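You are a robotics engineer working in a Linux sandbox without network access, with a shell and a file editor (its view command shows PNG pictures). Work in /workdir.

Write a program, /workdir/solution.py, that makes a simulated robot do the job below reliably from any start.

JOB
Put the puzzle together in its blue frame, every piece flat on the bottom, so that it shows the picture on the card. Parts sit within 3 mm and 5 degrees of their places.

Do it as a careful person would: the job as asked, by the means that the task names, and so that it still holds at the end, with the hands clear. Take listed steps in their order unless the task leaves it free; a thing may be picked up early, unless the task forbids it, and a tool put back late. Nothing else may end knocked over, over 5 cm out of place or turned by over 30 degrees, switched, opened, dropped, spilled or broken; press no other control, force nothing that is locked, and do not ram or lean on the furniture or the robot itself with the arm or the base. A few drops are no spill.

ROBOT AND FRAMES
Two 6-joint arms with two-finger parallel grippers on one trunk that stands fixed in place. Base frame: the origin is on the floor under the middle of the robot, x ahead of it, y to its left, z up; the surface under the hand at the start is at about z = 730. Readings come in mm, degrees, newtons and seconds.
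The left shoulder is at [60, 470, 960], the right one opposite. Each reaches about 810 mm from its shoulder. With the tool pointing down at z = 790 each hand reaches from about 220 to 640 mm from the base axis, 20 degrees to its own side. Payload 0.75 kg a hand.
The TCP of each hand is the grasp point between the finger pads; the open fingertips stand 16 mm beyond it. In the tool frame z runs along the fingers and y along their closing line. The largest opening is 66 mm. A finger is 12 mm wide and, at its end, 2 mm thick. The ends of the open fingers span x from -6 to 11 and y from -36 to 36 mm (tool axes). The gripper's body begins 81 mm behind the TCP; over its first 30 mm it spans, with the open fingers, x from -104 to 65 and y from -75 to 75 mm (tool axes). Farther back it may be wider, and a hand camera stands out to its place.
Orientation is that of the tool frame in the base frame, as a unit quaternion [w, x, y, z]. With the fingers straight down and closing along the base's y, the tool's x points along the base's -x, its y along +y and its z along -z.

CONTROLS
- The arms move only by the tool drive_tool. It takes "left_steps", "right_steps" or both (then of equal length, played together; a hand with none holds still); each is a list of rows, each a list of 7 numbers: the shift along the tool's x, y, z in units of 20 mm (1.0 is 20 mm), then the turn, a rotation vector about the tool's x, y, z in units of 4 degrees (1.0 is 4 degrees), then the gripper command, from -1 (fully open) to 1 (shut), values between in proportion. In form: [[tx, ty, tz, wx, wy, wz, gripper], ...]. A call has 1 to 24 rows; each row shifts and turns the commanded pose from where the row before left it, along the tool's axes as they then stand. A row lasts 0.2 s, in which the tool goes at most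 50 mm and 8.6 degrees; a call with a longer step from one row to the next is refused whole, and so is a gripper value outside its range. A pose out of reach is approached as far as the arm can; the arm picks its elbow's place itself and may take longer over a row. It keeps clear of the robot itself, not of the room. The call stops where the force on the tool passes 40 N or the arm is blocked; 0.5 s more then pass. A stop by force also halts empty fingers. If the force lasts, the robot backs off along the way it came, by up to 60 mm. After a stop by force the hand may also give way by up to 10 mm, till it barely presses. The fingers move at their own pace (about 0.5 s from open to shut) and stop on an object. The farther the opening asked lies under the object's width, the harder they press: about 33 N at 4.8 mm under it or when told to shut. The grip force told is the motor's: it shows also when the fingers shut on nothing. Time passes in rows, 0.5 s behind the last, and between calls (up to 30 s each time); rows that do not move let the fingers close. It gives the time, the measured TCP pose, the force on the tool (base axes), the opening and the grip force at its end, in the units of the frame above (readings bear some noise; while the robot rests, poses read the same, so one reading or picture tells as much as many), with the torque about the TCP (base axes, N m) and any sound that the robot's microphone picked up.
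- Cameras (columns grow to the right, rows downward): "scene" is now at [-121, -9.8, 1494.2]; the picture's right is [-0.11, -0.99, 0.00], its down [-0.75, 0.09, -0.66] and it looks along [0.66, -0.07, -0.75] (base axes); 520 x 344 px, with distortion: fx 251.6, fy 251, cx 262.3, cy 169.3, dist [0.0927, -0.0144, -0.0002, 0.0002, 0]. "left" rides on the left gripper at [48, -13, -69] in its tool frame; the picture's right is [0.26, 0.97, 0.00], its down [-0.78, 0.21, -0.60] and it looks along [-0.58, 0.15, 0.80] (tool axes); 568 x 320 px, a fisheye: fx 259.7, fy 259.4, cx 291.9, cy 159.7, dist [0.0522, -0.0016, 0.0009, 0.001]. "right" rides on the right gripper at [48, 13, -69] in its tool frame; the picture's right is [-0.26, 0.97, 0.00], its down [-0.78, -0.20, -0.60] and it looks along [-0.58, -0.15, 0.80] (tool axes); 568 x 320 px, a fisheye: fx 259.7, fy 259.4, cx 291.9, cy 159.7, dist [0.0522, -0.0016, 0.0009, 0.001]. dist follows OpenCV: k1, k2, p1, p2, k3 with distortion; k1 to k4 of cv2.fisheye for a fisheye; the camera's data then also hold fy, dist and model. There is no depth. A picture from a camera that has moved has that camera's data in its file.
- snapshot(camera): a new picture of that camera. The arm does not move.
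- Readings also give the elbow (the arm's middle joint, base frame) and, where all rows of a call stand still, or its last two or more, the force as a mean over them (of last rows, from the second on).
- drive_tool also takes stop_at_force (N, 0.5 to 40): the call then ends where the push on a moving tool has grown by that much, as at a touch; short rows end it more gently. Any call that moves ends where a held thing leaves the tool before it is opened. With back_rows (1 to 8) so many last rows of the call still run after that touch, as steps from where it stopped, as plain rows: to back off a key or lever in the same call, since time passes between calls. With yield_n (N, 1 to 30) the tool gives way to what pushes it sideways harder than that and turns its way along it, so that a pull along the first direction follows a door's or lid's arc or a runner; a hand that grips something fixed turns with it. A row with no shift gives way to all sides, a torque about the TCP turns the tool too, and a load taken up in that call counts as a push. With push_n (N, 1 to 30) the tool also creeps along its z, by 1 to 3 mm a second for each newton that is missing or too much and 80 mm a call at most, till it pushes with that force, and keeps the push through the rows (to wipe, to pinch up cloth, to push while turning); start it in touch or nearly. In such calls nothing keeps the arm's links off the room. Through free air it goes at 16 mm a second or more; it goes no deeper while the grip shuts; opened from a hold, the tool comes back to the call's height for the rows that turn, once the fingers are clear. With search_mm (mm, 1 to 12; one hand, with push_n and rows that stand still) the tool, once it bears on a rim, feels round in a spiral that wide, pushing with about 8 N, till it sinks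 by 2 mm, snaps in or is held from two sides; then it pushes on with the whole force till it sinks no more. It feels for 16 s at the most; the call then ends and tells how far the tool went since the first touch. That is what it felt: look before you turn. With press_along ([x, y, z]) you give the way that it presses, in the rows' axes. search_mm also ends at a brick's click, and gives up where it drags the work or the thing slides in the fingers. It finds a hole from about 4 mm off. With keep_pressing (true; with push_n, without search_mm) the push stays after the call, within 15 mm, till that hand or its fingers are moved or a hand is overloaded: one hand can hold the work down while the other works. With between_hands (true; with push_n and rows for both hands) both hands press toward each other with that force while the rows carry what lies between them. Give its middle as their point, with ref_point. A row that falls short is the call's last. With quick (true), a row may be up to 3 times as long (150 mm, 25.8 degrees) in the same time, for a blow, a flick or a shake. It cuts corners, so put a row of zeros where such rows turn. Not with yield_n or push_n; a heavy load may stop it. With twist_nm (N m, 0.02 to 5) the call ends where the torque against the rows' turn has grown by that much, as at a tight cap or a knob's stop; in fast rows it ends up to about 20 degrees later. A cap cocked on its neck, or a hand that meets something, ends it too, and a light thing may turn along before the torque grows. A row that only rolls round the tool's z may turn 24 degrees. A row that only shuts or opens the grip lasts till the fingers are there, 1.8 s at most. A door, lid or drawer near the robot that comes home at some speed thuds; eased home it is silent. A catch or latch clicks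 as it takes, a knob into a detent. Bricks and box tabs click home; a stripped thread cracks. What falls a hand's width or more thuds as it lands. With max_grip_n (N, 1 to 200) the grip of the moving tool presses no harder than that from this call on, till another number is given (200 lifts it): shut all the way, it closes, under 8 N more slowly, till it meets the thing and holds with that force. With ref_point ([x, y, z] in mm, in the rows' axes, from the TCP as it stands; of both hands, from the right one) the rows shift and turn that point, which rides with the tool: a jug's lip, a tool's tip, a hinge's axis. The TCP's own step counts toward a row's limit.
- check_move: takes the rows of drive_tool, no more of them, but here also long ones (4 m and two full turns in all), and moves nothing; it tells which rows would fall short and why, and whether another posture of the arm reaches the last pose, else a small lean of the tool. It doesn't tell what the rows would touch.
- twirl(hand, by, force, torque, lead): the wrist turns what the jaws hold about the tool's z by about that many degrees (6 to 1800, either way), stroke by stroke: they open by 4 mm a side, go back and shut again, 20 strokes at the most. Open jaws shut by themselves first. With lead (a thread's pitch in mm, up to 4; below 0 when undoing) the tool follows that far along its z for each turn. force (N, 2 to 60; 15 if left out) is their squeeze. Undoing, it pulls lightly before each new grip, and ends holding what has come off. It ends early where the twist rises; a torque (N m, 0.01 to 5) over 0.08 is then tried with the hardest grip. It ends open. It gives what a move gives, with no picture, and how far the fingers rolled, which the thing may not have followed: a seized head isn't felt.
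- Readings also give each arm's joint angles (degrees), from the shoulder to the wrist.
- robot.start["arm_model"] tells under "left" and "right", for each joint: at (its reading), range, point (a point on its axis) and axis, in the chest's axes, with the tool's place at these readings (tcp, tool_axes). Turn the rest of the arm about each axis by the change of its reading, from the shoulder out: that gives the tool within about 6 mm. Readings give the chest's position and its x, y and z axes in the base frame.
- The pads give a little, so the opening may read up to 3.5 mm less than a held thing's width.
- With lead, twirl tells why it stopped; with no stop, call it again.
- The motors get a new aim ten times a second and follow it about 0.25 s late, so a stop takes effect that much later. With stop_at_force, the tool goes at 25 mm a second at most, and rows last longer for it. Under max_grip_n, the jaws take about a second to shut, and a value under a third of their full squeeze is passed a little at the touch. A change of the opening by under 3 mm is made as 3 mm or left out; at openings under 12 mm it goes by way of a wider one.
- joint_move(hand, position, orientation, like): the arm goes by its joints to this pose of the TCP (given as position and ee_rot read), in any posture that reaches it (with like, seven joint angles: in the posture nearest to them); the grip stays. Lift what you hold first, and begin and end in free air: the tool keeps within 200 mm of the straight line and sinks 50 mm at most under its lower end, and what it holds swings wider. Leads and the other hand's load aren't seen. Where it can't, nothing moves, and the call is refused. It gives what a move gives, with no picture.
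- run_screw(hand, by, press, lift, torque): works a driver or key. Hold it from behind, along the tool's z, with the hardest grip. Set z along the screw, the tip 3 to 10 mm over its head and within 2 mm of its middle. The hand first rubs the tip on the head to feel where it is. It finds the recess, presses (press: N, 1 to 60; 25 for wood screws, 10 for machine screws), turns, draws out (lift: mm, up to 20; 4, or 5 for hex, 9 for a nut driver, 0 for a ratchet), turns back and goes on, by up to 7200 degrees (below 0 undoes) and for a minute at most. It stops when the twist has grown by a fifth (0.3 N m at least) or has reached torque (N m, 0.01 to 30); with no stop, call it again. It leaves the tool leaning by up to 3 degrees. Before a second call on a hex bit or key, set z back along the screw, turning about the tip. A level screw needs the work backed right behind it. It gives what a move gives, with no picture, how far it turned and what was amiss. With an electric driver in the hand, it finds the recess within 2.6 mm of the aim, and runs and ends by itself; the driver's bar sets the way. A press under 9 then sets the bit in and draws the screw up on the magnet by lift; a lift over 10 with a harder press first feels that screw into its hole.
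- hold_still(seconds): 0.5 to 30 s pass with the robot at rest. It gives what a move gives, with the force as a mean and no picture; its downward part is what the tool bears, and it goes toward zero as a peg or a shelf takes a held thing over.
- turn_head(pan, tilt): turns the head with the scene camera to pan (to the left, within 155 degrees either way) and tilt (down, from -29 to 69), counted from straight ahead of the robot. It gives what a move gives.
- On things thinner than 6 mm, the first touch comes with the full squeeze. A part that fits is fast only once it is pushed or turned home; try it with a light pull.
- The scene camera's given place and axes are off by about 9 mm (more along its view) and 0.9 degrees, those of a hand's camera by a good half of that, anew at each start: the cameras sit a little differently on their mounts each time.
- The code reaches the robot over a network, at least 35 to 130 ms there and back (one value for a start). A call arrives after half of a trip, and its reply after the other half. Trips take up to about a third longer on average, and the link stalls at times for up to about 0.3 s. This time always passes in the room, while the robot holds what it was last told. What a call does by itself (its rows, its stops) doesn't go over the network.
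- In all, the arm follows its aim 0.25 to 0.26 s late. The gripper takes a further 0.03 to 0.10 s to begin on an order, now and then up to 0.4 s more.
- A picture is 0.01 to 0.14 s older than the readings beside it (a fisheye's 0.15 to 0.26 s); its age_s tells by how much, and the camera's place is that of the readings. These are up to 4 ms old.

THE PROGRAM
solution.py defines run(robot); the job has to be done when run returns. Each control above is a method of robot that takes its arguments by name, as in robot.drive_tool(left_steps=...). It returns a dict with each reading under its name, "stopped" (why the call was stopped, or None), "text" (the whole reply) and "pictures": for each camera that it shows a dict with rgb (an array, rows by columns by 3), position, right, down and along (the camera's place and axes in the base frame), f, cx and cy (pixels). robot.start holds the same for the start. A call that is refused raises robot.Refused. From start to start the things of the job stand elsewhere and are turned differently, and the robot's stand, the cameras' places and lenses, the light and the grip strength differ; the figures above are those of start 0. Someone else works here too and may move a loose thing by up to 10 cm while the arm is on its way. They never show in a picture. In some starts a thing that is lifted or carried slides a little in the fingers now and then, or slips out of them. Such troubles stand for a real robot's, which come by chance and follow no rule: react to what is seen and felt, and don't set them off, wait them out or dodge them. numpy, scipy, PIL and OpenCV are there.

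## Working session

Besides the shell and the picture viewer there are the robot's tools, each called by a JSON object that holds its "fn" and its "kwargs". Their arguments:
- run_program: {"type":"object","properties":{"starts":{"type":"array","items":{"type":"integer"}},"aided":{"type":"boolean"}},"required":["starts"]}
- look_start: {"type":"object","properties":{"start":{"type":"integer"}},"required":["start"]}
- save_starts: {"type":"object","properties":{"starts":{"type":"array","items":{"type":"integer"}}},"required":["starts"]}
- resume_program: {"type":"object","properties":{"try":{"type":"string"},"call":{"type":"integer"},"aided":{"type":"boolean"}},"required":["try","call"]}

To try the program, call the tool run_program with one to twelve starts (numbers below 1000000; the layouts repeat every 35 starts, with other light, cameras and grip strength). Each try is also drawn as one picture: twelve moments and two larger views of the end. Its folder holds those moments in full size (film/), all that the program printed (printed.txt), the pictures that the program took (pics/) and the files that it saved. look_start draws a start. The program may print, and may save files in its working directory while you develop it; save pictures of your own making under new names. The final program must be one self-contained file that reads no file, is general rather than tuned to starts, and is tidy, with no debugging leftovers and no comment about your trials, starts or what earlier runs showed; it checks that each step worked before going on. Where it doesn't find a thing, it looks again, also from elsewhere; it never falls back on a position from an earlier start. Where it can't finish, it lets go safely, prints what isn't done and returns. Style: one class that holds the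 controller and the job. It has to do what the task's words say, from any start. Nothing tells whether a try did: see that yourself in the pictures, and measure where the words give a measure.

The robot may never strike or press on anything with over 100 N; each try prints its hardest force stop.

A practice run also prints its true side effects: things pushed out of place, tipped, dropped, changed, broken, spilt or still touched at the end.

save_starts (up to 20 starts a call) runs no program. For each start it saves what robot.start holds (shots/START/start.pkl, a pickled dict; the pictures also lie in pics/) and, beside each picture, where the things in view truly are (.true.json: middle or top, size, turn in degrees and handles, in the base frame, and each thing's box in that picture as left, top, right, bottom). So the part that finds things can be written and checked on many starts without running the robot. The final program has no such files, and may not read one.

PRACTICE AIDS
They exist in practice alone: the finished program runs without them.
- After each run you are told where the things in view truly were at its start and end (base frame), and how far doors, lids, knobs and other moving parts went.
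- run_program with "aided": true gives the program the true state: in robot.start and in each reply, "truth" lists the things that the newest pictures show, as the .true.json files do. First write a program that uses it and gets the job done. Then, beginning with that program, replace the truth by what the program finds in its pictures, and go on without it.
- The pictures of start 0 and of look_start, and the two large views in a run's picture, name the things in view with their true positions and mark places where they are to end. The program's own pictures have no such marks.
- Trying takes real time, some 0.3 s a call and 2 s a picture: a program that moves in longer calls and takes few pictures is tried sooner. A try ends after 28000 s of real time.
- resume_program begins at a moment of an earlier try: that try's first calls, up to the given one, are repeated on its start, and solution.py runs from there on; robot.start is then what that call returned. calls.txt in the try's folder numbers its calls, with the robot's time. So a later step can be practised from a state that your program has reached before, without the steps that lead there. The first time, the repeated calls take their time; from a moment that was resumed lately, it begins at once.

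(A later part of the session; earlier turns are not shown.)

```bash
cd /workdir/dev; cat src/30_survey.py src/40_plan.py
```

```text
    # ---- Getting to know the arms and the table ----

    def calibrate_mount(self, arm, view):
        """Find where the camera sits on the hand from how it sees the fingertips."""
        edges, tool = finger_edges(arm.opening), self.tool(arm)
        view = SimpleNamespace(**{**vars(view), "free": np.ones_like(view.free)})
        light = np.minimum(view.rgb.max(2), 130) / 130
        aside = np.cross(edges["ahead"], unit(edges["point"] - arm.mount[:3, 3]))
        aside = unit(aside * (aside * edges["normal"]).sum(1, keepdims=True))
        sight = arm.mount[:3, :3] @ np.diag([1, 1, 2])
        poses = np.array([tool @ pose(sight @ shift) for shift in grid(*[np.arange(-10, 11)] * 3)])
        start = self.best_pose(view, light, np.r_[edges["point"] + 1.3 * aside, edges["point"] - 1.3 * aside],
                               np.repeat([[1.0], [-1.0]], len(edges), 0), poses)
        fit = self.fit(view, edges, start, (4, 4, 4, 0.4, 0.4, 0.4), (5, 3, 2, 2), self.dark_edges)
        if fit.support > 0.8:
            arm.mount = inverse(fit.pose) @ view.camera
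        return fit.support > 0.8

    def find_fingertips(self):
        """Calibrate both cameras' mounts, over the light table where the first picture won't do."""
        def over_table(arm):
            self.set_opening(arm, FULL_OPENING)
            for heading, (x, y) in itertools.product((180, 90, -90), ((400, 100), (380, 250))):
                tool = pose((x, y if arm.hand == "left" else -y - 250, 840), upright(heading))
                if self.travel(arm, tool) and self.calibrate_mount(arm, self.look(arm)):
                    return True
            return False

        unknown = [arm for hand, arm in self.arms.items()
                   if not self.calibrate_mount(arm, self.make_view(arm, self.robot.start["pictures"][hand]))]
        return all(over_table(arm) for arm in unknown)

    def sight_frame(self, arm, sightings, near, spread):
        """Look for the frame from where the arm is, and refine the arms' joint errors by it."""
        view = self.look(arm)
        fit = self.find_frame(view, near, spread)
        if fit:
            sightings.append((arm, arm.joints, inverse(view.camera) @ fit.pose))
            self.solve_offsets(sightings)
        return view, fit

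    def solve_offsets(self, sightings):
        """The joint errors and the frame's pose that make all sightings of it agree."""
        def unpack(values):
            offsets = dict(zip(self.arms, values[:12].reshape(2, 6)))
            return offsets, pose(values[12:15], turn("z", values[15]))

        def misses(values):
            offsets, frame = unpack(values)
            parts = [values[:12] / np.tile((1.2, 0.8, 0.8, 3, 2, 2.5), 2),
                     [(values[14] - FACE_HEIGHT) / 3, (values[15] + 90) / 4]]
            for arm, joints, seen in sightings:
                found = forward(arm.hand, joints + offsets[arm.hand]) @ arm.mount @ seen
                parts.append(change_of(inverse(frame) @ found, np.zeros(3)) / (2, 2, 1, 0.4, 0.4, 0.3))
            return np.concatenate(parts)

        arm, joints, seen = sightings[-1]
        guess = (forward(arm.hand, joints + arm.offsets) @ arm.mount @ seen)[:3, 3]
        values = least_squares(misses, np.r_[np.zeros(12), guess, -90], loss="soft_l1", f_scale=2).x
        offsets, self.frame = unpack(values)
        for hand, arm in self.arms.items():
            arm.offsets = offsets[hand]

    def calibrate(self):
        """View the frame from several postures of each arm. The views, or None if it isn't found."""
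        right, sightings, views = self.arms["right"], [], []
        for arm in self.arms.values():
            self.set_opening(arm, FULL_OPENING)
        for x, y in ((400, -180), (330, -80), (450, -300), (330, -400), (400, 0)):
            near = pose((x, y, FACE_HEIGHT), turn("z", -90))
            spots = self.viewpoints(right, near[:3, 3], 380, (15, 30, 45))
            if spots and self.travel(right, min(spots.values(), key=lambda tool: self.effort(right, tool))):
                view, fit = self.sight_frame(right, sightings, near, 150)
                if fit:
                    views.append(view)
                    break
        else:
            return None
        for arm in (right, self.arms["left"]):
            spots = self.viewpoints(arm, self.frame[:3, 3], 350, (0, 15, 30, 45, 60))
            if len(spots) < 6:
                spots = self.viewpoints(arm, self.frame[:3, 3], 430, (15, 30, 40, 50, 60))
            for tool in self.spread_out(arm, list(spots.values()), 4):
                if self.travel(arm, tool):
                    views.append(self.sight_frame(arm, sightings, self.frame, 70)[0])
            self.seek_card(views)
        return [self.refresh(view) for view in views]

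    def seek_card(self, views):
        """Find the card in these views, or else in new ones of the room behind the frame."""
        for view in views:
            if self.card is None:
                self.card = self.find_card(self.refresh(view))
        for aside, variant in itertools.product((0, 150, -150), (0, 1)):
            if self.card is None:
                view = self.view_spot(apply(self.frame, (aside, 300, 60)), 400, variant, (45, 60, 75))
                self.card = self.find_card(view) if view else None

    def relocate(self, arm):
        """Find the frame again after it has been moved. False if it isn't found."""
        spots = self.viewpoints(arm, self.frame[:3, 3], 330, (0, 15, 30, 45))
        for tool in sorted(spots.values(), key=lambda tool: self.effort(arm, tool))[:9:3]:
            if not self.travel(arm, tool):
                continue
            view = self.look(arm)
            if arm.held and not self.sight_held(arm, view):
                return False
            fit = self.find_frame(view, self.frame, 120)
            if fit:
                x, y, _, _, _, yaw = change_of(inverse(self.frame) @ fit.pose, np.zeros(3))
                self.note("RELOCATED", x, y, yaw)
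                self.frame = self.frame @ pose((x, y, 0), turn("z", yaw))
                return True
        return False

    def effort(self, arm, tool):
        """Roughly how long the way to a pose is, in degrees of the joints."""
        return np.abs(backward(arm.hand, tool) - arm.joints) @ (2, 1, 1, 0.5, 0.5, 1)

    def spread_out(self, arm, tools, count):
        """Up to `count` of these poses that differ most, in an order that saves turning."""
        postures = np.array([backward(arm.hand, tool) for tool in tools]).reshape(-1, 6)
        weighted, chosen = postures * (2, 1, 1, 1, 1, 0.6), []
        for _ in range(min(count, len(tools))):
            others = weighted[chosen] if chosen else weighted.mean(0, keepdims=True)
            chosen.append(np.linalg.norm(weighted[:, None] - others, axis=2).min(1).argmax())
        chosen.sort(key=lambda index: postures[index, 5], reverse=bool(arm.joints[5] > 0))
        return [tools[index] for index in chosen]

    def refresh(self, view):
        """Place an earlier view's camera by what is now known of its arm."""
        view.camera = forward(view.arm.hand, view.joints + view.arm.offsets) @ view.arm.mount
        return view

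    def centre_of(self, piece):
        return apply(self.loose[piece].pose, self.models[piece].centre)

    def note_pieces(self, view, middle, half):
        """Enter the loose pieces that a view shows in an area. The fits, by piece."""
        wanted = [piece for piece in PIECES if piece not in self.placed
                  and not any(arm.held and arm.held.piece == piece for arm in self.arms.values())]
        found = []
        for score, piece, start in self.match_pieces(view, middle, half, wanted) if wanted else ():
            fit = self.fit_piece(view, piece, start, coarse=score > 0.75)
            if fit.support > 0.35:
                found.append((score + 0.3 * fit.support, piece, fit))
        fits = {}
        for quality, piece, fit in sorted(found, key=lambda each: -each[0]):
            centre = apply(fit.pose, self.models[piece].centre)
            rivals = [other for other in self.loose
                      if (other == piece) != (np.linalg.norm(self.centre_of(other) - centre) < 30)]
            if piece in fits or quality < 0.9 or any(
                    other in fits or self.loose[other].quality > quality for other in rivals):
                continue
            for other in rivals:
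                del self.loose[other]
            fits[piece], doubt = fit, fit.doubt[:3].max() + fit.doubt[3:].max()
            known = self.loose.get(piece)
            if known is None or doubt < known.doubt:
                self.loose[piece] = SimpleNamespace(pose=fit.pose, quality=quality, doubt=doubt)
            self.loose[piece].quality = max(quality, known.quality if known else 0)
        return fits

    def view_spot(self, target, distance, variant=0, leans=(0, 15, 30, 45)):
        """Look at a point with the nearer arm that can; variants look from other sides."""
        for arm in sorted(self.arms.values(), key=lambda arm: np.linalg.norm(SHOULDERS[arm.hand] - target)):
            spots = self.viewpoints(arm, target, distance, leans)
            ranked = sorted(spots, key=lambda key: self.effort(arm, spots[key]) + 5 * abs(key[1] - 15))
            if ranked and self.travel(arm, spots[ranked[3 * variant % len(ranked)]]):
                return self.look(arm)
        return None

    def survey(self, wanted):
        """Look over the table, from new sides each round, till these pieces are surely found."""
        def missing():
            return [piece for piece in wanted if piece not in self.placed
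                    and (piece not in self.loose or self.loose[piece].quality < (1.0, 0.9)[variant > 0])]

        stations = [(-290, -130), (-350, 0), (-290, 140), (0, 160), (290, 140), (350, 0), (290, -130),
                    (0, -130)]
        if self.arms["left"].parked:
            stations.reverse()
        for variant in range(3):
            for x, y in stations:
                if not missing():
                    return
                target = apply(self.frame, (x, y, 0))
                target[0] = max(target[0], 250)
                view = self.view_spot(target, 300, variant)
                if view:
                    self.note_pieces(view, self.frame[:2, 3], (300, 500))
            stations.reverse()

    # ---- Planning a piece's way ----

    def strain(self, hand, tool, margin=3.0):
        """The cost of working at a pose; infinite if it is out of reach or too near something."""
        joints = self.reachable(hand, tool, margin)
        if joints is None:
            return np.inf
        body = apply(tool, HAND_BODY)[4:]
        room = min(self.clearance(tool), self.clearance(raised(tool, 40)))
        deck = np.maximum(body[:, 0] - PLATFORM_FRONT, body[:, 2] - PLATFORM_TOP - 15).min()
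        if room < 12 or deck < -12 or self.scrapes(body):
            return np.inf
        return (max(joints[1] - 54, 0) / 7 + max(abs(joints[5]) - 150, 0) / 15
                + max(25 - joints[4], 0) / 8 + max(40 - room, 0) / 15 + max(30 - deck, 0) / 12)

    def scrapes(self, body):
        """Whether the lowest edge of a leaning hand's body comes too near what lies under it."""
        ends = body[np.argsort(body[:, 2])[:2]]
        if ends[0, 2] > FACE_HEIGHT + 18:
            return False
        edge = np.linspace(*ends, 7)
        local = apply(inverse(self.frame), edge)
        tops = np.where((np.abs(local[:, :2]) - RIM_OUTER).max(1) < 25, 0, BOARD_Z) + self.frame[2, 3]
        for piece, known in self.loose.items():
            near = np.linalg.norm((edge - self.centre_of(piece))[:, :2], axis=1) < 65
            tops[near] = np.maximum(tops[near], apply(known.pose, self.models[piece].outline)[:, 2].max())
        return (edge[:, 2] - tops).min() < 8

    def finger_room(self, piece, tool, width):
        """The cost of the fingers coming down near other loose pieces."""
        fingers = apply(tool, grid((-5, 3, 11), np.outer((-1, 1), (width / 2 + 2, width / 2 + 9)).ravel(), [16]))
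        room = np.inf
        for other, known in self.loose.items():
            if other != piece and np.linalg.norm(self.centre_of(other) - tool[:3, 3]) < 110:
                outline = apply(known.pose, self.models[other].outline)[:, :2].astype(np.float32)
                room = min(room, *(-cv2.pointPolygonTest(outline, point, True)
                                   for point in fingers[:, :2].tolist()))
        return 0 if room > 6 else min((6 - room) / 2, 8)

    def options(self, piece, place, choices, loose=True):
        """Of these (cost, arm, grip), those that work with the piece at a pose, cheapest first."""
        rated = []
        for cost, arm, grip in choices:
            tool = place @ grip.tool
            cost += self.strain(arm.hand, tool)
            if cost < np.inf:
                rated.append((cost + (self.finger_room(piece, tool, grip.width) if loose else 0), arm, grip))
        return sorted(rated, key=lambda each: each[0])

    def choices(self, piece, grips):
        return [(grip.cost + 3 * self.failures.count((piece, arm.hand, id(grip))), arm, grip)
                for arm in self.arms.values() for grip in grips]

    def allowed(self, arm, tool):
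        """Near the robot's own body, ask it whether the hand may go there with some room to spare."""
        if apply(tool, HAND_BODY)[:, 0].min() > PLATFORM_FRONT + 110:
            return True
        self.make_way(arm)
        goal = backward(arm.hand, tool) - arm.offsets
        high = backward(arm.hand, pose((90, 0, 150)) @ tool)
        poses = [forward(arm.hand, arm.aim + part * (high - arm.aim)) for part in np.linspace(0, 1, 7)]
        poses += [pose(shift) @ forward(arm.hand, goal) for shift in ((0, 0, 55), (-5, 0, 20), (-5, 0, -6))]
        reply = self.robot.check_move(**{f"{arm.hand}_steps": self.rows_between(poses, arm.command)})
        return not re.search(r"short: row (\d+, )*[789]\b", reply["text"])

    def resting_places(self, piece):
        """Free flat spots on the board, or in the empty part of the frame, to put a piece down."""
        spots = []
        for x, y in grid(np.arange(-320, 321, 16), np.arange(-120, 121, 15)):
            if abs(x) < 49 and abs(y) < 23:
                spot = np.array([x, y, 0.0])
                if any(np.linalg.norm(self.models[other].outline - spot, axis=1).min() < 55
                       or painted(self.models[other].mask, spot) for other in self.placed):
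                    continue
            elif np.linalg.norm(np.maximum(np.abs((x, y)) - RIM_OUTER, 0)) > 64:
                spot = np.array([x, y, BOARD_Z + THICKNESS])
            else:
                continue
            spot = apply(self.frame, spot)
            if all(np.linalg.norm(apply(known.pose, self.models[other].outline) - spot, axis=1).min() > 52
                   for other, known in self.loose.items() if other != piece):
                spots.append(spot)
        return spots

    def plan(self, piece):
        """(arm, grip, resting pose) for the piece's next move; no resting pose means into the frame."""
        model, now = self.models[piece], self.loose[piece].pose
        behind = [normal for normal, _, joint in piece_sides(piece) if joint and joint[2] in self.placed]
        finishes = self.options(piece, self.frame, [
            (cost + 0.7 * (not any(normal @ grip.facing > 0.5 for normal in behind)), arm, grip)
            for cost, arm, grip in self.choices(piece, model.shallow_grips)], loose=False)
        if not finishes:
            return None
        plans = [(cost, arm, grip, None) for cost, arm, grip in self.options(piece, now, finishes)]
        if not plans or plans[0][0] > finishes[0][0] + DETOUR_COST:
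            starts = self.options(piece, now, self.choices(piece, model.deep_grips))
            hands = [SHOULDERS[each[1].hand] for each in starts[:1] + finishes[:1]]
            spots = sorted(self.resting_places(piece), key=lambda spot: max(
                abs(np.linalg.norm((spot - shoulder)[:2]) - 430) for shoulder in hands) + max(320 - spot[0], 0))
            for spot, yaw in itertools.product(spots[:12], range(0, 360, 30)):
                rest = pose(spot, turn("z", yaw)) @ pose(-model.centre)
                seconds = self.options(piece, rest, finishes[:16], loose=False)
                for cost, arm, grip in self.options(piece, rest, starts[:24], loose=False)[:4] if seconds else ():
                    plans.append((seconds[0][0] + DETOUR_COST + (cost - starts[0][0]) / 2, arm, grip, rest))
        refused = []
        for _, arm, grip, rest in sorted(plans, key=lambda each: each[0]):
            if (arm.hand, id(grip)) in refused:
                continue
            if not self.allowed(arm, now @ grip.tool):
                refused.append((arm.hand, id(grip)))
            elif self.allowed(arm, (self.frame if rest is None else rest) @ grip.tool):
                return arm, grip, rest
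        return None

    def next_move(self):
        """The piece to move next and its plan, or None.

        Pieces go in from the far left corner on, so that each meets two neighbours at most.
        """
        def out_of_turn(piece):
            return sum(joint[2] not in self.placed for _, _, joint in piece_sides(piece)[2:] if joint)

        for piece in sorted((piece for piece in ORDER if piece in self.loose), key=out_of_turn):
            plan = self.plan(piece)
            if plan:
                return piece, plan
        return None
```

```bash
cd /workdir/dev; cat src/50_hands.py src/60_job.py src/dbg.py
```

```text
    # ---- Picking up ----

    def sight_piece(self, arm, piece, search):
        """Fit a loose piece in a new view, searching round its last place if asked. The fit, or None."""
        view, known = self.look(arm), self.loose[piece]
        centre = self.centre_of(piece)
        fit = self.fit_piece(view, piece, known.pose, coarse=False)
        if search or fit.support < 0.55:
            known.quality = 0
            found = self.note_pieces(view, centre[:2], (140, 140)).get(piece, fit)
            fit = max(fit, found, key=lambda each: each.support)
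        if fit.support < 0.5:
            self.loose.pop(piece, None)
            return None
        self.loose[piece] = SimpleNamespace(pose=fit.pose, quality=1.0 + 0.3 * fit.support, doubt=0.0)
        return fit

    def pick(self, arm, piece, grip):
        """Take a piece by a planned grip and lift it. False, with an empty hand, if that failed."""
        expected, centre = self.loose[piece].pose, self.models[piece].centre
        self.set_opening(arm, min(grip.width + 13, FULL_OPENING))
        if not self.travel(arm, raised(expected @ grip.tool, 50)):
            return self.give_up(arm, piece, grip)
        fit = self.sight_piece(arm, piece, search=True)
        if not fit:
            self.note("NOT THERE")
            return False
        change = change_of(inverse(expected) @ fit.pose, centre)
        if (np.linalg.norm(change[:3]) > 25 or np.linalg.norm(change[3:]) > 12
                or self.reachable(arm.hand, fit.pose @ grip.tool, 1.5) is None):
            self.note("ELSEWHERE", change)
            return False
        height = 15.0
        for _ in range(10):
            if not self.step(arm, fit.pose @ pose((0, 0, height)) @ grip.tool, pace=8):
                return self.give_up(arm, piece, grip)
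            fit = self.sight_piece(arm, piece, search=False)
            if not fit:
                self.note("VANISHED")
                self.rise(arm, 50)
                return False
            miss = change_of(inverse(fit.pose) @ self.tool(arm) @ inverse(grip.tool), apply(grip.tool, TIP))
            along, across = abs(miss[:2] @ grip.facing), abs(miss[1::-1] @ grip.facing)
            self.note("pick", height, miss, fit.support)
            if height == 0 and along < 1.5 and across < 2.0 and abs(miss[2]) < 1.0:
                break
            height = 0.0 if along < 3 and across < 3.5 and miss[2] < height + 4 else 15.0
        else:
            return self.give_up(arm, piece, grip)
        self.set_opening(arm, grip.width - 7)
        arm.held = SimpleNamespace(piece=piece, width=grip.width, pose=inverse(self.tool(arm)) @ fit.pose)
        self.note("shut", arm.opening, grip.width)
        if abs(arm.opening - grip.width + 1) < 3.2:
            self.rise(arm, 35)
            if self.sight_held(arm, self.look(arm)):
                del self.loose[piece]
                return True
        return self.give_up(arm, piece, grip)

    def give_up(self, arm, piece, grip):
        """Let go, get clear, and remember that this grip didn't work."""
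        self.note("GIVE UP", piece)
        self.failures.append((piece, arm.hand, id(grip)))
        arm.held = None
        self.set_opening(arm, FULL_OPENING)
        self.rise(arm, 45)
        return False

    def rise(self, arm, height):
        tool = self.tool(arm)
        return self.step(arm, raised(tool, min(height, max(830 - tool[2, 3], 0))), pace=15, learn=0)

    def sight_held(self, arm, view):
        """Update how the piece lies in the fingers and mask it in the view. False if it is gone."""
        held, model = arm.held, self.models[arm.held.piece]
        if arm.opening < held.width - 4.5:
            self.note("GONE", arm.opening)
            return False
        start = self.tool(arm) @ held.pose
        fit = self.fit(view, model.edges, start, (1, 1, 1, 2, 2, 1), (4, 2, 2))
        if fit.support < 0.65:
            fit = max(fit, self.fit_piece(view, held.piece, start), key=lambda each: each.support)
        self.note("held", change_of(inverse(start) @ fit.pose, model.centre), fit.support)
        if fit.support < 0.4:
            return False
        held.pose = inverse(self.tool(arm)) @ fit.pose
        prism = apply(fit.pose, np.r_[model.outline, model.outline - (0, 0, THICKNESS)])
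        pixels = project(view, prism).reshape(2, -1, 2)
        for part in np.linspace(0, 1, 7):
            self.hide(view, pixels[0] + part * (pixels[1] - pixels[0]))
        return True

    # ---- Putting in ----

    def sight_puzzle(self, view, tracking):
        """Update the poses of the frame and the pieces in it from a view. False if it isn't seen."""
        freedom, reaches = ((0.8, 0.8, 0.6, 0.2, 0.2, 0.4), (6, 4, 2, 2)) if tracking else (
            (4, 4, 3, 0.8, 0.8, 1), (14, 9, 5, 3, 2))
        fit = self.fit(view, self.landmarks(view, self.puzzle), self.puzzle, freedom, reaches,
                       play=(0.4, 0.4, 0.5))
        if tracking and fit.support < 0.4:
            return self.sight_puzzle(view, False)
        self.note("frame", change_of(inverse(self.puzzle) @ fit.pose @ fit.slides[RIM], np.zeros(3)), fit.support, fit.count)
        if fit.support < 0.35:
            return False
        self.puzzle = fit.pose @ fit.slides[RIM]
        for piece, place in self.placed.items():
            self.placed[piece] = inverse(fit.slides[RIM]) @ fit.slides[piece] @ place
        return True

    def enter_placed(self, piece, place):
        centre = self.models[piece].centre
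        self.placed[piece] = nudge(change_of(place, centre) * (1, 1, 0, 0, 0, 1), centre)

    def seat(self, piece):
        """The pose in the frame that leaves a piece most room between its neighbours."""
        sides, centre = piece_sides(piece), self.models[piece].centre
        slopes, shifts = list(0.12 * np.eye(3)), [0.0] * 3
        for index, (normal, distance, joint) in enumerate(sides):
            if joint and joint[2] in self.placed:
                head = joint[0] + joint[1] * KNOB_REACH * normal
                spots = [(head, normal), (head, normal[::-1]), (head, normal[::-1])]
                spots += [(normal * distance + sides[other][0] * sides[other][1], normal)
                          for other in (index - 1, index - 3)]
                for point, direction in spots:
                    point, direction = np.r_[point, 0], np.r_[direction, 0]
                    slopes.append([*direction[:2], np.radians(np.cross(point - centre, direction)[2])])
                    shifts.append((apply(self.placed[joint[2]], point) - point) @ direction)
        x, y, yaw = np.linalg.lstsq(np.array(slopes), np.array(shifts), rcond=None)[0]
        return nudge((x, y, 0, 0, 0, yaw), centre)

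    def held_place(self, arm):
        return inverse(self.puzzle) @ self.tool(arm) @ arm.held.pose

    def held_heights(self, arm):
        """The heights of the held piece's underside over the frame's floor."""
        return apply(self.held_place(arm), self.models[arm.held.piece].outline)[:, 2]

    def steer(self, arm, goal, pace=6.0, learn=0.0):
        """Step the held piece to a pose in the frame and look. How far its underside is off sideways.

        Raises LookupError if the arm is stopped, or the piece or the frame is no longer seen.
        """
        if not self.step(arm, self.puzzle @ goal @ inverse(arm.held.pose), pace, learn):
            raise LookupError
        view = self.look(arm)
        if not (self.sight_held(arm, view) and self.sight_puzzle(view, tracking=True)):
            raise LookupError
        model = self.models[arm.held.piece]
        underside = model.outline - (0, 0, THICKNESS)
        self.note("  at", change_of(self.held_place(arm), model.centre - (0, 0, THICKNESS)), "goal", change_of(goal, model.centre)[[0, 1, 2, 5]])
        return (apply(self.held_place(arm), underside) - apply(goal, underside))[:, :2]

    def interlock(self, arm):
        """Start the held piece into its neighbours. False if it won't go.

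        The arm is least exact along its reach, so the piece touches down a little short and slides
        outward till it sinks in.
        """
        def over_seat(sideways, ahead, height):
            return pose((*(sideways * across + ahead * outward), THICKNESS + height)) @ self.seat(arm.held.piece)

        outward = unit((self.tool(arm)[:3, 3] - SHOULDERS[arm.hand]) @ self.frame[:3, :2])
        across = outward[::-1] * (-1, 1)
        for aside in (0, 0, 0.6, -0.6, 0, 1.0, -1.0):
            for attempt in range(4):
                misses = self.steer(arm, over_seat(aside, -1.8, 3.0), learn=0.5)
                if (abs(misses @ across).max() < 0.7 + 0.1 * attempt and abs(misses @ outward).max() < 1.5
                        and self.held_heights(arm).max() < THICKNESS + 5.5):
                    break
            for ahead, press, depth in ((1.5, 5.0, 2.5), (0.0, 6.0, 1.8)):
                self.steer(arm, over_seat(aside, ahead, -press), pace=0.8)
                self.note("SWEEP", ahead, self.held_heights(arm).min(), self.held_heights(arm).max())
                if self.held_heights(arm).max() < THICKNESS - depth:
                    return True
            self.steer(arm, raised(self.held_place(arm), 8.0))
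        return False

    def lowest_height(self, arm):
        """How far over the floor the held piece has to stay for the fingers to clear the others."""
        half = arm.held.width / 2
        spans = np.outer((-1, 1), (half + 2, half + 5, half + 8)).ravel()
        ends = apply(inverse(arm.held.pose), np.r_[grid((-2, 3, 8), spans, [16]), grid((-7, 12), spans, [8])])
        return max(0.0, (self.top_at(ends) - ends[:, 2]).max())

    def lower(self, arm):
        """Take the held piece past the rim and as far down as the fingers allow. False if it hangs
        on the top of a neighbour."""
        rim = THICKNESS + RIM_Z
        inward = -sum((normal for normal, _, joint in piece_sides(arm.held.piece) if not joint), np.zeros(2))
        for margin in (0.8, 1.2, 1.8, 2.4) if inward.any() else ():
            lowest = self.lowest_height(arm)
            self.steer(arm, pose((*margin * inward, rim + 2.5)), learn=0.25)
            self.steer(arm, pose((*margin * inward, max(lowest - 2, rim - 5))), pace=2.0)
            heights = self.held_heights(arm)
            self.note("RIM", heights.min(), heights.max(), lowest)
            if heights.max() > THICKNESS - 1:
                return False
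            if heights.max() < max(rim - 0.8, lowest + 0.6):
                break
        for _ in range(3):
            lowest = self.lowest_height(arm)
            misses = self.steer(arm, pose((0, 0, lowest - 0.3)), pace=3.0, learn=0.25)
            heights = self.held_heights(arm)
            self.note("LOWER", abs(misses).max(), heights.min(), heights.max(), lowest)
            if heights.max() > THICKNESS - 1 or (heights.min() < lowest + 1.0 and abs(misses).max() < 1.0):
                break
        return heights.max() < THICKNESS - 1

    def hover(self, arm):
        """Carry the held piece over its place and sight the frame, seeking it anew if it has moved."""
        for _ in range(3):
            goal = self.frame @ inverse(arm.held.pose)
            if self.strain(arm.hand, goal, margin=1.0) == np.inf or not self.travel(arm, raised(goal, 42)):
                return False
            view, self.puzzle = self.look(arm), self.frame
            if not self.sight_held(arm, view):
                return False
            if self.sight_puzzle(view, tracking=False):
                return True
            if not self.relocate(arm):
                return False
        return False

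    def insert(self, arm):
        """Bring the held piece into its place. False if it isn't in.

        A piece that is hooked into others is never drawn out again, for it would lift them too.
        """
        piece = arm.held.piece
        if not self.hover(arm):
            return False
        alone = not any(joint and joint[2] in self.placed for _, _, joint in piece_sides(piece))
        try:
            for _ in range(2):
                self.steer(arm, raised(self.seat(piece), THICKNESS + 9), pace=8, learn=0.7)
                if not (alone or self.interlock(arm)):
                    return False
                if self.lower(arm):
                    return True
                self.steer(arm, raised(self.held_place(arm), 12.0))
        except LookupError:
            return self.held_heights(arm).max() < THICKNESS - 2.5
        return False

    def release(self, arm):
        """Open the fingers a little, rise, and note where the piece now lies."""
        held, arm.held = arm.held, None
        self.loose[held.piece] = SimpleNamespace(pose=self.tool(arm) @ held.pose, quality=0.0, doubt=9.0)
        self.set_opening(arm, min(held.width + 9, FULL_OPENING))
        self.rise(arm, 35)

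    def put_down(self, arm, rest):
        """Set the held piece down at a resting pose. False if it was lost on the way."""
        if not self.travel(arm, raised(rest, 35) @ inverse(arm.held.pose)):
            return False
        if not self.sight_held(arm, self.look(arm)):
            return False
        for height in (5.0, 0.0):
            self.step(arm, raised(rest, height) @ inverse(arm.held.pose), learn=0.5 * (height > 0))
        return True

    def top_at(self, points):
        """The height of the board, the frame or a piece in it under points in the puzzle's axes."""
        outside = (np.abs(points[..., :2]) - RIM_OUTER).max(-1)
        tops = np.select([outside > 0, outside > -RIM_WIDTH], [BOARD_Z, RIM_Z], -THICKNESS)
        for piece in self.placed:
            tops[(outside <= -RIM_WIDTH) & (painted(self.models[piece].mask, points) > 0)] = 0
        return tops

    # ---- Checking ----

    def book(self, view, piece, guess):
        """Fit a piece at its seat, or else near a guess, and book it as placed if it lies flat
        between its neighbours, otherwise as loose. Its pose in the frame, or None if it isn't seen."""
        self.placed.pop(piece, None)
        self.loose.pop(piece, None)
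        model, seat = self.models[piece], self.seat(piece)
        fit = self.fit_piece(view, piece, self.puzzle @ seat, coarse=False)
        if fit.support < 0.65:
            fit = max(fit, self.fit_piece(view, piece, guess), key=lambda each: each.support)
        if fit.support < 0.45:
            self.note("SEAT unseen", piece, fit.support)
            return None
        place = inverse(self.puzzle) @ fit.pose
        self.note("SEAT", piece, change_of(place, model.centre), fit.support, apply(place, model.outline)[:, 2].max())
        if apply(place, model.outline)[:, 2].max() < 2.0 and self.distance(piece, inverse(seat) @ place) < 3.5:
            self.placed[piece] = nudge(change_of(place, model.centre) * (1, 1, 0, 0, 0, 1), model.centre)
        else:
            self.loose[piece] = SimpleNamespace(pose=fit.pose, quality=1.0 + 0.3 * fit.support, doubt=0.0)
        return place

    def distance(self, piece, place):
        """How far a pose is from the piece's place, in mm; a turn counts in the tolerances' ratio."""
        x, y, _, _, _, yaw = change_of(place, self.models[piece].centre)
        return max(np.hypot(x, y), abs(yaw) * 3 / 5)

    def press(self, piece, place):
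        """Press a piece down with shut fingers and push it to its place. The arm used, or None."""
        spot = self.models[piece].centre + np.r_[np.clip(place[2, :2] * 150, -9, 9), 0]
        rotations = [upright(heading, lean) for heading in range(0, 360, 45) for lean in (5, 15, 25)]
        touches = [SimpleNamespace(tool=pose(spot - rotation @ TIP, rotation)) for rotation in rotations]
        choices = [(3 * touch.tool[2, 0] + self.effort(arm, self.frame @ touch.tool) / 100, arm, touch)
                   for arm in self.arms.values() for touch in touches]
        for _, arm, touch in self.options(piece, self.frame, choices, loose=False)[:6]:
            if self.allowed(arm, self.frame @ touch.tool):
                break
        else:
            return None
        self.set_opening(arm, 0.0)
        self.puzzle, (x, y, height) = self.frame, apply(place, spot) - spot
        if (self.travel(arm, self.frame @ pose((x, y, 32)) @ touch.tool)
                and self.sight_puzzle(self.look(arm), tracking=False)
                and self.step(arm, self.puzzle @ pose((x, y, height + 5)) @ touch.tool)
                and self.step(arm, self.puzzle @ pose((x, y, -6)) @ touch.tool, pace=2.5, learn=0)):
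            aim = wanted = (inverse(self.puzzle) @ self.tool(arm) @ inverse(touch.tool))[:2, 3] - (x, y)
            for _ in range(3):
                self.step(arm, self.puzzle @ pose((*aim, -6)) @ touch.tool, pace=1.5, learn=0)
                miss = wanted - (inverse(self.puzzle) @ self.tool(arm) @ inverse(touch.tool))[:2, 3]
                self.note("SHOVE", x, y, miss)
                if np.linalg.norm(miss) < 0.8:
                    break
                aim = aim + miss
        self.rise(arm, 40)
        self.set_opening(arm, FULL_OPENING)
        return arm

    def settle(self, arm, piece, guess):
        """Check a piece in the frame from where the arm is, and press it home if it stands proud
        or lies off its place."""
        for attempt in range(4):
            view = self.look(arm)
            place = self.book(view, piece, guess) if self.sight_puzzle(view, tracking=False) else None
            if place is None:
                return self.recover(piece, apply(guess, self.models[piece].centre))
            distance = self.distance(piece, place)
            near_seat = self.distance(piece, inverse(self.seat(piece)) @ place) < 6
            if (piece in self.placed and distance < 2.2) or attempt == 3 or not near_seat or (
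                    apply(place, self.models[piece].centre)[2] > 11):
                return None
            self.note("PRESS", piece)
            guess, arm = self.puzzle @ place, self.press(piece, place)
            if not arm:
                return None

    def recover(self, piece, spot):
        """Look for a piece that went astray near a spot."""
        self.note("RECOVER", piece, spot)
        self.loose.pop(piece, None)
        for variant in range(3):
            view = self.view_spot(np.r_[spot[:2], FACE_HEIGHT], 230, variant)
            if view and piece in self.note_pieces(view, spot[:2], (150, 150)):
                return

    def inspect(self):
        """Look at each piece in the frame from close above, and correct those that need it."""
        due = list(self.placed)
        for variant, aside in itertools.product(range(3), (-50, 50)):
            group = [piece for piece in due if self.models[piece].centre[0] * aside > 0]
            view = group and self.view_spot(apply(self.frame, (aside, 0, 0)), 160, variant, (15, 25))
            self.puzzle = self.frame
            if not view or not self.sight_puzzle(view, tracking=False):
                continue
            for piece in group:
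                model = self.models[piece]
                fit = self.fit_piece(view, piece, self.puzzle @ self.placed[piece], coarse=False)
                place = inverse(self.puzzle) @ fit.pose
                self.note("CHECKED", piece, change_of(place, model.centre), fit.support, fit.doubt)
                if (fit.support > 0.45 and apply(place, model.outline)[:, 2].max() < 2.0 + 2 * fit.doubt[2]
                        and self.distance(piece, self.placed[piece]) < 2.2):
                    due.remove(piece)
        for piece in due:
            self.note("DOUBTED", piece)
            view = self.view_spot(apply(self.frame, self.models[piece].centre), 130, leans=(5, 15, 25))
            if view:
                self.puzzle = self.frame
                self.settle(view.arm, piece, self.frame @ self.placed[piece])
        return not due

    # ---- The job ----

    def move_piece(self, piece, arm, grip, rest):
        """Take a piece into the frame or to a resting pose, and see what became of it."""
        origin = self.centre_of(piece)
        self.note("== piece", piece, arm.hand, grip.facing, np.degrees(np.arccos(-grip.tool[2, 2])).round(), rest is not None, origin)
        if not self.pick(arm, piece, grip):
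            if piece not in self.loose:
                self.recover(piece, origin)
            return
        if rest is None and self.insert(arm):
            self.release(arm)
            return self.settle(arm, piece, self.loose[piece].pose)
        if rest is None:
            self.note("INSERT FAILED")
            self.failures.append((piece, arm.hand, id(grip)))
            self.rise(arm, 30)
            rest = self.refuge(arm) if self.sight_held(arm, self.look(arm)) else None
        rested = rest is not None and self.put_down(arm, rest)
        spot = self.tool(arm)[:3, 3]
        self.release(arm)
        if not (rested and self.sight_piece(arm, piece, search=False)):
            self.recover(piece, spot)

    def refuge(self, arm):
        """The easiest resting pose for the held piece, or None."""
        centre = self.models[arm.held.piece].centre
        rests = [pose(spot, turn("z", yaw)) @ pose(-centre)
                 for spot in self.resting_places(arm.held.piece)[::3] for yaw in range(0, 360, 45)]
        tools = [rest @ inverse(arm.held.pose) for rest in rests]
        costs = [self.strain(arm.hand, tool) + self.effort(arm, tool) / 100 for tool in tools]
        for index in np.argsort(costs)[:5]:
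            if costs[index] < np.inf and self.allowed(arm, tools[index]):
                return rests[index]
        return None

    def assemble(self):
        """Put in all the pieces, and inspect the puzzle till it is right."""
        sought, inspections = [], 0
        for _ in range(MOST_MOVES):
            left = [piece for piece in ORDER if piece not in self.placed]
            if not left:
                inspections += 1
                if inspections > 3 or self.inspect():
                    return
                continue
            if left[0] not in self.loose and sought.count(left[0]) < 2:
                sought.append(left[0])
                self.survey(left[:1])
            move = self.next_move()
            if not move:
                return
            self.move_piece(move[0], *move[1])

    def run(self):
        views = self.find_fingertips() and self.calibrate()
        if not views:
            print("Not done: the blue frame was not found.")
            return
        for view in views:
            self.note_pieces(view, self.frame[:2, 3], (300, 500))
        self.survey(PIECES)
        self.note("frame", self.frame[:3, 3], "card", self.card is not None, {i: round(float(k.quality), 2) for i, k in self.loose.items()})
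        self.assemble()
        for arm in self.arms.values():
            if not arm.parked:
                self.park(arm)
        left = [piece for piece in PIECES if piece not in self.placed or self.distance(piece, self.placed[piece]) > 3]
        print(f"Not done: pieces {left} are not in their places." if left else "The puzzle is complete.")

    def note(self, *values):
        print(self.robot.t, *[round(float(v), 2) if isinstance(v, (float, np.floating)) else v for v in values])


import pickle, time, builtins
np.set_printoptions(precision=2, suppress=True, linewidth=200)
_lines = []
def print(*a, end='\n'): _lines.append(' '.join(map(str, a)) + end)
class Spy:
    def __init__(s, robot): s.r = robot; s.log = []; s.start = robot.start; s.Refused = robot.Refused; s.job = None; s.tag = ''; s.t = 0
    def __getattr__(s, name):
        def call(**kw):
            rep = getattr(s.r, name)(**kw); s.t = rep.get('time_s', s.t)
            e = dict(name=name, kw=kw, tag=s.tag, t=s.t, rep={k: v for k, v in rep.items() if k != 'pictures'})
            if name == 'snapshot':
                shot = dict(rep['pictures'][kw['camera']]); shot['rgb'] = None; e['shot'] = shot; e['n'] = sum(x['name'] == 'snapshot' for x in s.log)
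                j = s.job
                e['state'] = pickle.loads(pickle.dumps(dict(arms=j.arms, frame=j.frame, puzzle=j.puzzle, card=j.card, loose=j.loose, placed=j.placed)))
                print('   snap', e['n'], 'call', len(s.log) + 1)
            if name == 'check_move' and 'short' in rep['text']: print('CHECK', rep['text'][:200].replace('\n', '|'))
            if name == 'drive_tool' and (rep['stopped'] or 'short' in rep['text']): print('STOP', s.tag, rep['stopped'], rep['text'][:300].replace('\n', '|'))
            s.log.append(e); return rep
        return call
def spied(robot, cls, method):
    spy = Spy(robot); job = spy.job = cls(spy); t = time.process_time()
    try: getattr(job, method)()
    finally:
        open('notes.txt', 'w').write(''.join(_lines))
        pickle.dump(dict(log=spy.log, start=robot.start), open('log.pkl', 'wb')); builtins.print('placed', len(job.placed), 'cpu', round(time.process_time() - t), 'sim', spy.t, 'calls', len(spy.log))
```

```bash
cd /workdir/dev; cat ed.py rep.py g1.py sm.py h1.py e0.py mk.sh; ls /workdir/runs | tail -20; nproc
```

```text
def sub(p,a,b):
    s=open(p).read(); assert s.count(a)>=1,(p,a); open(p,'w').write(s.replace(a,b))
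def between(p,a,b,new):
    s=open(p).read(); i=s.index(a); j=s.index(b,i) if b else len(s); open(p,'w').write(s[:i]+new+s[j:])
H,M,V,S,P,D,J=['/workdir/dev/src/'+f for f in ('00_head.py','10_motion.py','20_vision.py','30_survey.py','40_plan.py','50_hands.py','60_job.py')]
import glob, pickle, time, json, sys
for f in sorted(glob.glob('/workdir/dev/src/[0-8]*.py')): SRC = globals().get('SRC', '') + open(f).read()
exec(SRC)
np.set_printoptions(precision=2, suppress=True, linewidth=200)
SIZES=[(60,47),(53,61),(74,47),(50,61),(46,79),(80,52),(47,79),(64,52),(60,48),(53,62),(74,48),(50,62)]
class Run:
    def __init__(s, name):
        s.dir = glob.glob(f'/workdir/runs/{name}*')[0]; d = pickle.load(open(s.dir + '/log.pkl', 'rb')); s.log = d['log']
        s.job = PuzzleJob(SimpleNamespace(start=d['start'])); s.snaps = [e for e in s.log if e['name'] == 'snapshot']
        s.files = sorted((f for f in glob.glob(s.dir + '/pics/*.png') if not f.split('/')[-1].startswith('000')), key=lambda f: int(f.split('/')[-1].split('_')[0]))
        s.num = int(s.dir.split('start')[-1])
    def state(s, n):
        for k, v in pickle.loads(pickle.dumps(s.snaps[n]['state'])).items(): setattr(s.job, k, v)
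    def view(s, n, final=False):
        e = s.snaps[n]; s.state(n); h = e['kw']['camera']
        if final:
            st = s.snaps[-1]['state']; s.job.frame = st['frame']; s.job.arms[h].offsets = st['arms'][h].offsets; s.job.arms[h].mount = st['arms'][h].mount
        shot = dict(e['shot']); shot['rgb'] = cv2.imread(s.files[n])[:, :, ::-1]
        return s.job.make_view(s.job.arms[h], shot)
    def truth(s):
        out = {}
        for f in glob.glob(f'/workdir/shots/{s.num % 35}/pics/*.true.json'):
            for t in json.load(open(f))['things']:
                if t['name'] == 'puzzle piece': out[SIZES.index(tuple(map(int, t['size'][:2])))] = t
                else: out[t['name']] = t
        return out
def canvas(v, k=1.4, mask=False):
    im = np.clip(v.rgb[:, :, ::-1], 0, 255).astype(np.uint8)
    if mask: im[v.free == 0] = im[v.free == 0] * 0.6 + (0, 0, 80)
    return cv2.resize(im, None, fx=k, fy=k, interpolation=cv2.INTER_CUBIC)
def dots(im, v, P, col=(0, 255, 0), r=0):
    k = im.shape[1] / 568
    for u in project(v, P):
        if np.isfinite(u).all() and abs(u).max() < 2000: cv2.circle(im, tuple(np.round((u + .5) * k - .5).astype(int).tolist()), r, col, -1)
def text(im, t, p=(5, 18), col=(0, 0, 255)): cv2.putText(im, t, tuple(map(int, p)), 0, .55, col, 2)
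def sheet(ims, cols):
    ims = list(ims)
    while len(ims) % cols: ims.append(ims[0] * 0)
    cv2.imwrite('/workdir/dev/out/m.png', np.vstack([np.hstack(ims[i:i + cols]) for i in range(0, len(ims), cols)]))
def yaw_of(T): return np.degrees(np.arctan2(T[1, 0], T[0, 0]))
def bbc(m): return (m.outline.min(0) + m.outline.max(0)) / 2
from rep import *
R=Run(sys.argv[1]); ims=[]
for n in map(int,sys.argv[3:]):
    v=R.view(n); j=R.job; im=canvas(v,float(sys.argv[2]))
    if n+1<len(R.snaps): R.state(n+1)
    P=j.puzzle if j.puzzle is not None else j.frame
    if P is not None: dots(im,v,apply(P,j.landmarks(v,P)['point']))
    a=j.arms[v.arm.hand]
    if a.held: dots(im,v,apply(j.tool(v.arm)@a.held.pose,j.models[a.held.piece].edges['point']),(255,0,255))
    for i,k in j.loose.items(): dots(im,v,apply(k.pose,j.models[i].outline),(0,255,255))
    text(im,str(n)); ims.append(im)
sheet(ims,2 if len(ims)<=4 else 3)
import sys,glob,re
V='-v' in sys.argv
for n in sys.argv[1:]:
  for d in sorted(glob.glob(f'/workdir/runs/{n}*')):
    try: L=open(d+'/notes.txt').read().split('\n')
    except: print('#####',d,'no notes'); continue
    moves=[]; head=[]; cur=dict(x=head)
    for l in L:
        w=l.split()
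        if len(w)<2 or w[0]=='snap': continue
        l=re.sub(r' +',' ',l)
        if w[1]=='==':
            cur=dict(t=w[0],h=f"{w[3]}{w[4][0]}{'*' if 'True' in l else ''}",p=0,a=0,s=0,r=0,seat='',x=[]); moves.append(cur)
        elif w[1]=='frame' and 'card' in l:
            q=eval(l[l.index('{'):]); head.append(l[:l.index('{')]+f" n {len(q)} weak { {k:v for k,v in q.items() if v<1.0} }")
        elif w[1] in('frame','shut','LOWER','CHECKED','SHOVE') or w[0]=='CHECK': pass
        elif w[1]=='held':
            v=list(map(float,l[l.index('[')+1:l.index(']')].split()))
            if max(map(abs,v[:3]))>3.5 or max(map(abs,v[3:]))>6 or float(w[-1])<0.5: cur['x'].append(l[:70])
        elif w[1]=='pick': cur['p']+=1
        elif w[1]=='at': cur['a']+=1
        elif w[1]=='SWEEP': cur['s']+=1
        elif w[1]=='RIM': cur['r']+=1
        elif w[1]=='SEAT' and w[2]!='unseen' and not cur['seat'] and float(w[-1])<2: cur['seat']=l
        elif w[0]=='STOP': cur['x'].append('STOP '+('short' if w[1]=='None' else l[15:85]))
        else: cur['x'].append(l[:80])
    print('#####',d.split('/')[-1],*head[:6],'|',open(d+'/printed.txt').read().strip()[-300:])
    print('  ',' '.join(f"{m['h']}:{m['p']}/{m['a']}/{m['s']}" for m in moves[:24]),len(moves))
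    for m in [m for m in moves if m['x']][:7]:
        x=[y for i,y in enumerate(m['x']) if i==0 or y[:12]!=m['x'][i-1][:12]]
        if x: print('    ',m['t'],m['h'],'; '.join(x[:9 if not V else 99]),'...' if len(x)>9 else '')
from rep import *
import re
# per insertion: sweeps, conflict between the neighbours as estimated
for name in sys.argv[1:]:
    R=Run(name); j=R.job; L=open(R.dir+'/notes.txt').read().split('\n'); ins=[]
    for l in L:
        w=l.split()
        if len(w)<2: continue
        if w[0]=='snap': n=int(w[1])
        elif w[1]=='==': ins.append(dict(p=int(w[3]),s=[],g=l[l.index('['):l.index(']')+6]))
        elif w[1]=='SWEEP': ins[-1]['s'].append(n)
    for k in ins:
        if len(k['s'])<4: continue
        out=[]
        for n in (k['s'][0],k['s'][len(k['s'])//2],k['s'][-1]):
            R.state(n); p=k['p']; seat=j.seat(p); c=[]
            for normal,_,jt in piece_sides(p):
                if jt and jt[2] in j.placed:
                    h=np.r_[jt[0]+jt[1]*KNOB_REACH*normal,0]; c.append((apply(j.placed[jt[2]],h)-apply(seat,h))[:2])
            out.append(np.round(np.abs(c).max(),1))
        print(name,'P',k['p'],k['g'],'snaps',k['s'][0],k['s'][-1],'sweeps',len(k['s']),'conflict',*out)
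def run(robot): spied(robot, PuzzleJob, 'run')
#!/bin/bash
cd /workdir/dev; cat src/[0-8]*.py src/dbg.py $1 > ../solution.py; python -m py_compile ../solution.py
007_start1
007_start28
008_start0
009_start0
010_start35
011_start35
012_start0
013_start0
014_start1
015_start0
016_start0
017_start0
018_start0
018_start2
019_start0
019_start14
019_start2
019_start3
019_start7
019_start9
2
```

```bash
cd /workdir/dev; rm -f out/m.png; python g1.py 019_start2 1.7 106 108 109 112; awk '/snap 104 /,/snap 120 /' /workdir/runs/019_start2/notes.txt | cut -c1-150 | grep -v snap
```

```text
303.5 held [ 0.   -0.01 -0.06 -0.14 -0.05  0.01] 0.79
303.5 frame [ 0.11 -0.   -0.   -0.09  0.04 -0.02] 0.66 623
303.5   at [-0.19  1.44 25.99  0.2  -0.14 -0.35] goal [-0.73  0.55 25.   -0.46]
304.9 held [ 0.01 -0.   -0.01 -0.03  0.02 -0.02] 0.79
304.9 frame [ 0.34  0.11  0.1   0.03 -0.06  0.05] 0.64 600
304.9   at [-0.09 -0.95 18.85 -0.1   0.1  -0.62] goal [ 0.45 -0.87 19.   -0.48]
308.1 held [ 0.04 -0.02  0.09 -0.01  0.11  0.08] 0.77
308.1 frame [-0.25  0.01 -0.33 -0.07  0.01 -0.04] 0.68 602
308.1   at [-1.49  2.39 15.65  0.07 -0.04 -0.4 ] goal [-1.64  1.67 11.   -0.54]
308.1 SWEEP 1.5 15.59 15.7
310.7 held [ 0.   -0.02  0.14 -0.13  0.13 -0.  ] 0.79
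310.7 frame [-0.09  0.1  -0.    0.02 -0.   -0.02] 0.69 617
310.7   at [-1.79  2.83 15.65  0.14  0.19 -0.25] goal [-0.84  0.65 10.   -0.52]
310.7 SWEEP 0.0 15.51 15.8
312.1 held [-0.01 -0.01 -0.04 -0.06 -0.01 -0.01] 0.77
312.1 frame [0.09 0.18 0.09 0.04 0.06 0.12] 0.69 633
312.1   at [ 0.69  2.19 20.78 -0.52 -0.49 -0.25] goal [-1.74  2.79 23.65 -0.25]
313.3 held [-0.01  0.02  0.06  0.04  0.    0.02] 0.8
313.3 frame [-0.09  0.07  0.25 -0.01 -0.07 -0.11] 0.66 620
313.3   at [ 2.35 -0.44 16.82 -0.24 -0.14 -0.42] goal [ 0.17 -0.75 19.   -0.5 ]
314.6 held [ 0.01 -0.01 -0.02  0.01  0.02 -0.02] 0.79
314.6 frame [-0.14 -0.21  0.01  0.01  0.01  0.03] 0.68 630
314.6   at [ 1.13  0.39 18.47 -0.   -0.34 -0.61] goal [ 0.11 -0.7  19.   -0.52]
315.8 held [-0.01  0.01  0.01 -0.01 -0.04  0.02] 0.77
315.8 frame [-0.01 -0.05  0.12 -0.1   0.03 -0.05] 0.67 618
315.8   at [-0.85 -1.58 18.66 -0.15 -0.09 -0.28] goal [ 0.13 -0.71 19.   -0.49]
317.0 held [ 0.   -0.    0.    0.05  0.02  0.  ] 0.79
317.0 frame [ 0.22 -0.   -0.1   0.    0.04  0.18] 0.67 629
317.0   at [ 1.28 -0.22 17.79  0.01  0.14 -0.66] goal [ 0.22 -0.63 19.   -0.37]
320.0 held [ 0.02 -0.    0.03 -0.08 -0.03 -0.  ] 0.79
320.0 frame [ 0.03  0.01 -0.23  0.04 -0.1  -0.16] 0.73 646
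320.0   at [-1.97  2.86 15.72  0.22  0.32 -0.37] goal [-1.89  1.89 11.   -0.44]
320.0 SWEEP 1.5 15.49 15.96
322.6 held [-0.02 -0.    0.09 -0.35 -0.04 -0.01] 0.79
322.6 frame [-0.12 -0.03  0.07 -0.03  0.03  0.05] 0.72 637
322.6   at [-1.9   2.93 15.62  0.25  0.12 -0.21] goal [-1.08  0.78 10.   -0.45]
322.6 SWEEP 0.0 15.43 15.78
324.0 held [-0.01 -0.01 -0.01  0.01  0.02  0.01] 0.81
324.0 frame [-0.17  0.35 -0.09  0.06  0.    0.01] 0.71 643
324.0   at [-1.5   2.87 22.14  0.1   0.   -0.24] goal [-1.87  2.86 23.62 -0.21]
325.2 held [ 0.01  0.01 -0.   -0.05  0.01 -0.02] 0.78
325.2 frame [ 0.11 -0.32  0.27  0.   -0.03  0.08] 0.71 655
325.2   at [ 0.25  0.43 19.16  0.04  0.07 -0.44] goal [-0.41 -0.96 19.   -0.42]
326.3 held [-0.01 -0.01 -0.01 -0.01 -0.02  0.02] 0.78
326.3 frame [-0.16  0.24 -0.06 -0.04  0.02 -0.11] 0.69 640
326.3   at [-0.63 -0.7  19.21  0.19 -0.18 -0.45] goal [-0.36 -0.99 19.   -0.43]
329.5 held [ 0.02  0.01  0.11 -0.22  0.03  0.  ] 0.78
329.5 frame [-0.09  0.11 -0.16  0.04  0.03  0.11] 0.71 628
329.5   at [-3.11  2.04 15.74 -0.08  0.14 -0.29] goal [-2.35  1.61 11.   -0.36]
329.5 SWEEP 1.5 15.64 15.83
332.1 held [-0.01  0.01  0.16 -0.19 -0.08 -0.03] 0.78
332.1 frame [-0.05 -0.12  0.07 -0.01 -0.02  0.01] 0.71 622
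332.1   at [-4.41  2.65 15.76  0.09  0.33 -0.41] goal [-1.47  0.35 10.   -0.44]
332.1 SWEEP 0.0 15.58 15.94
```

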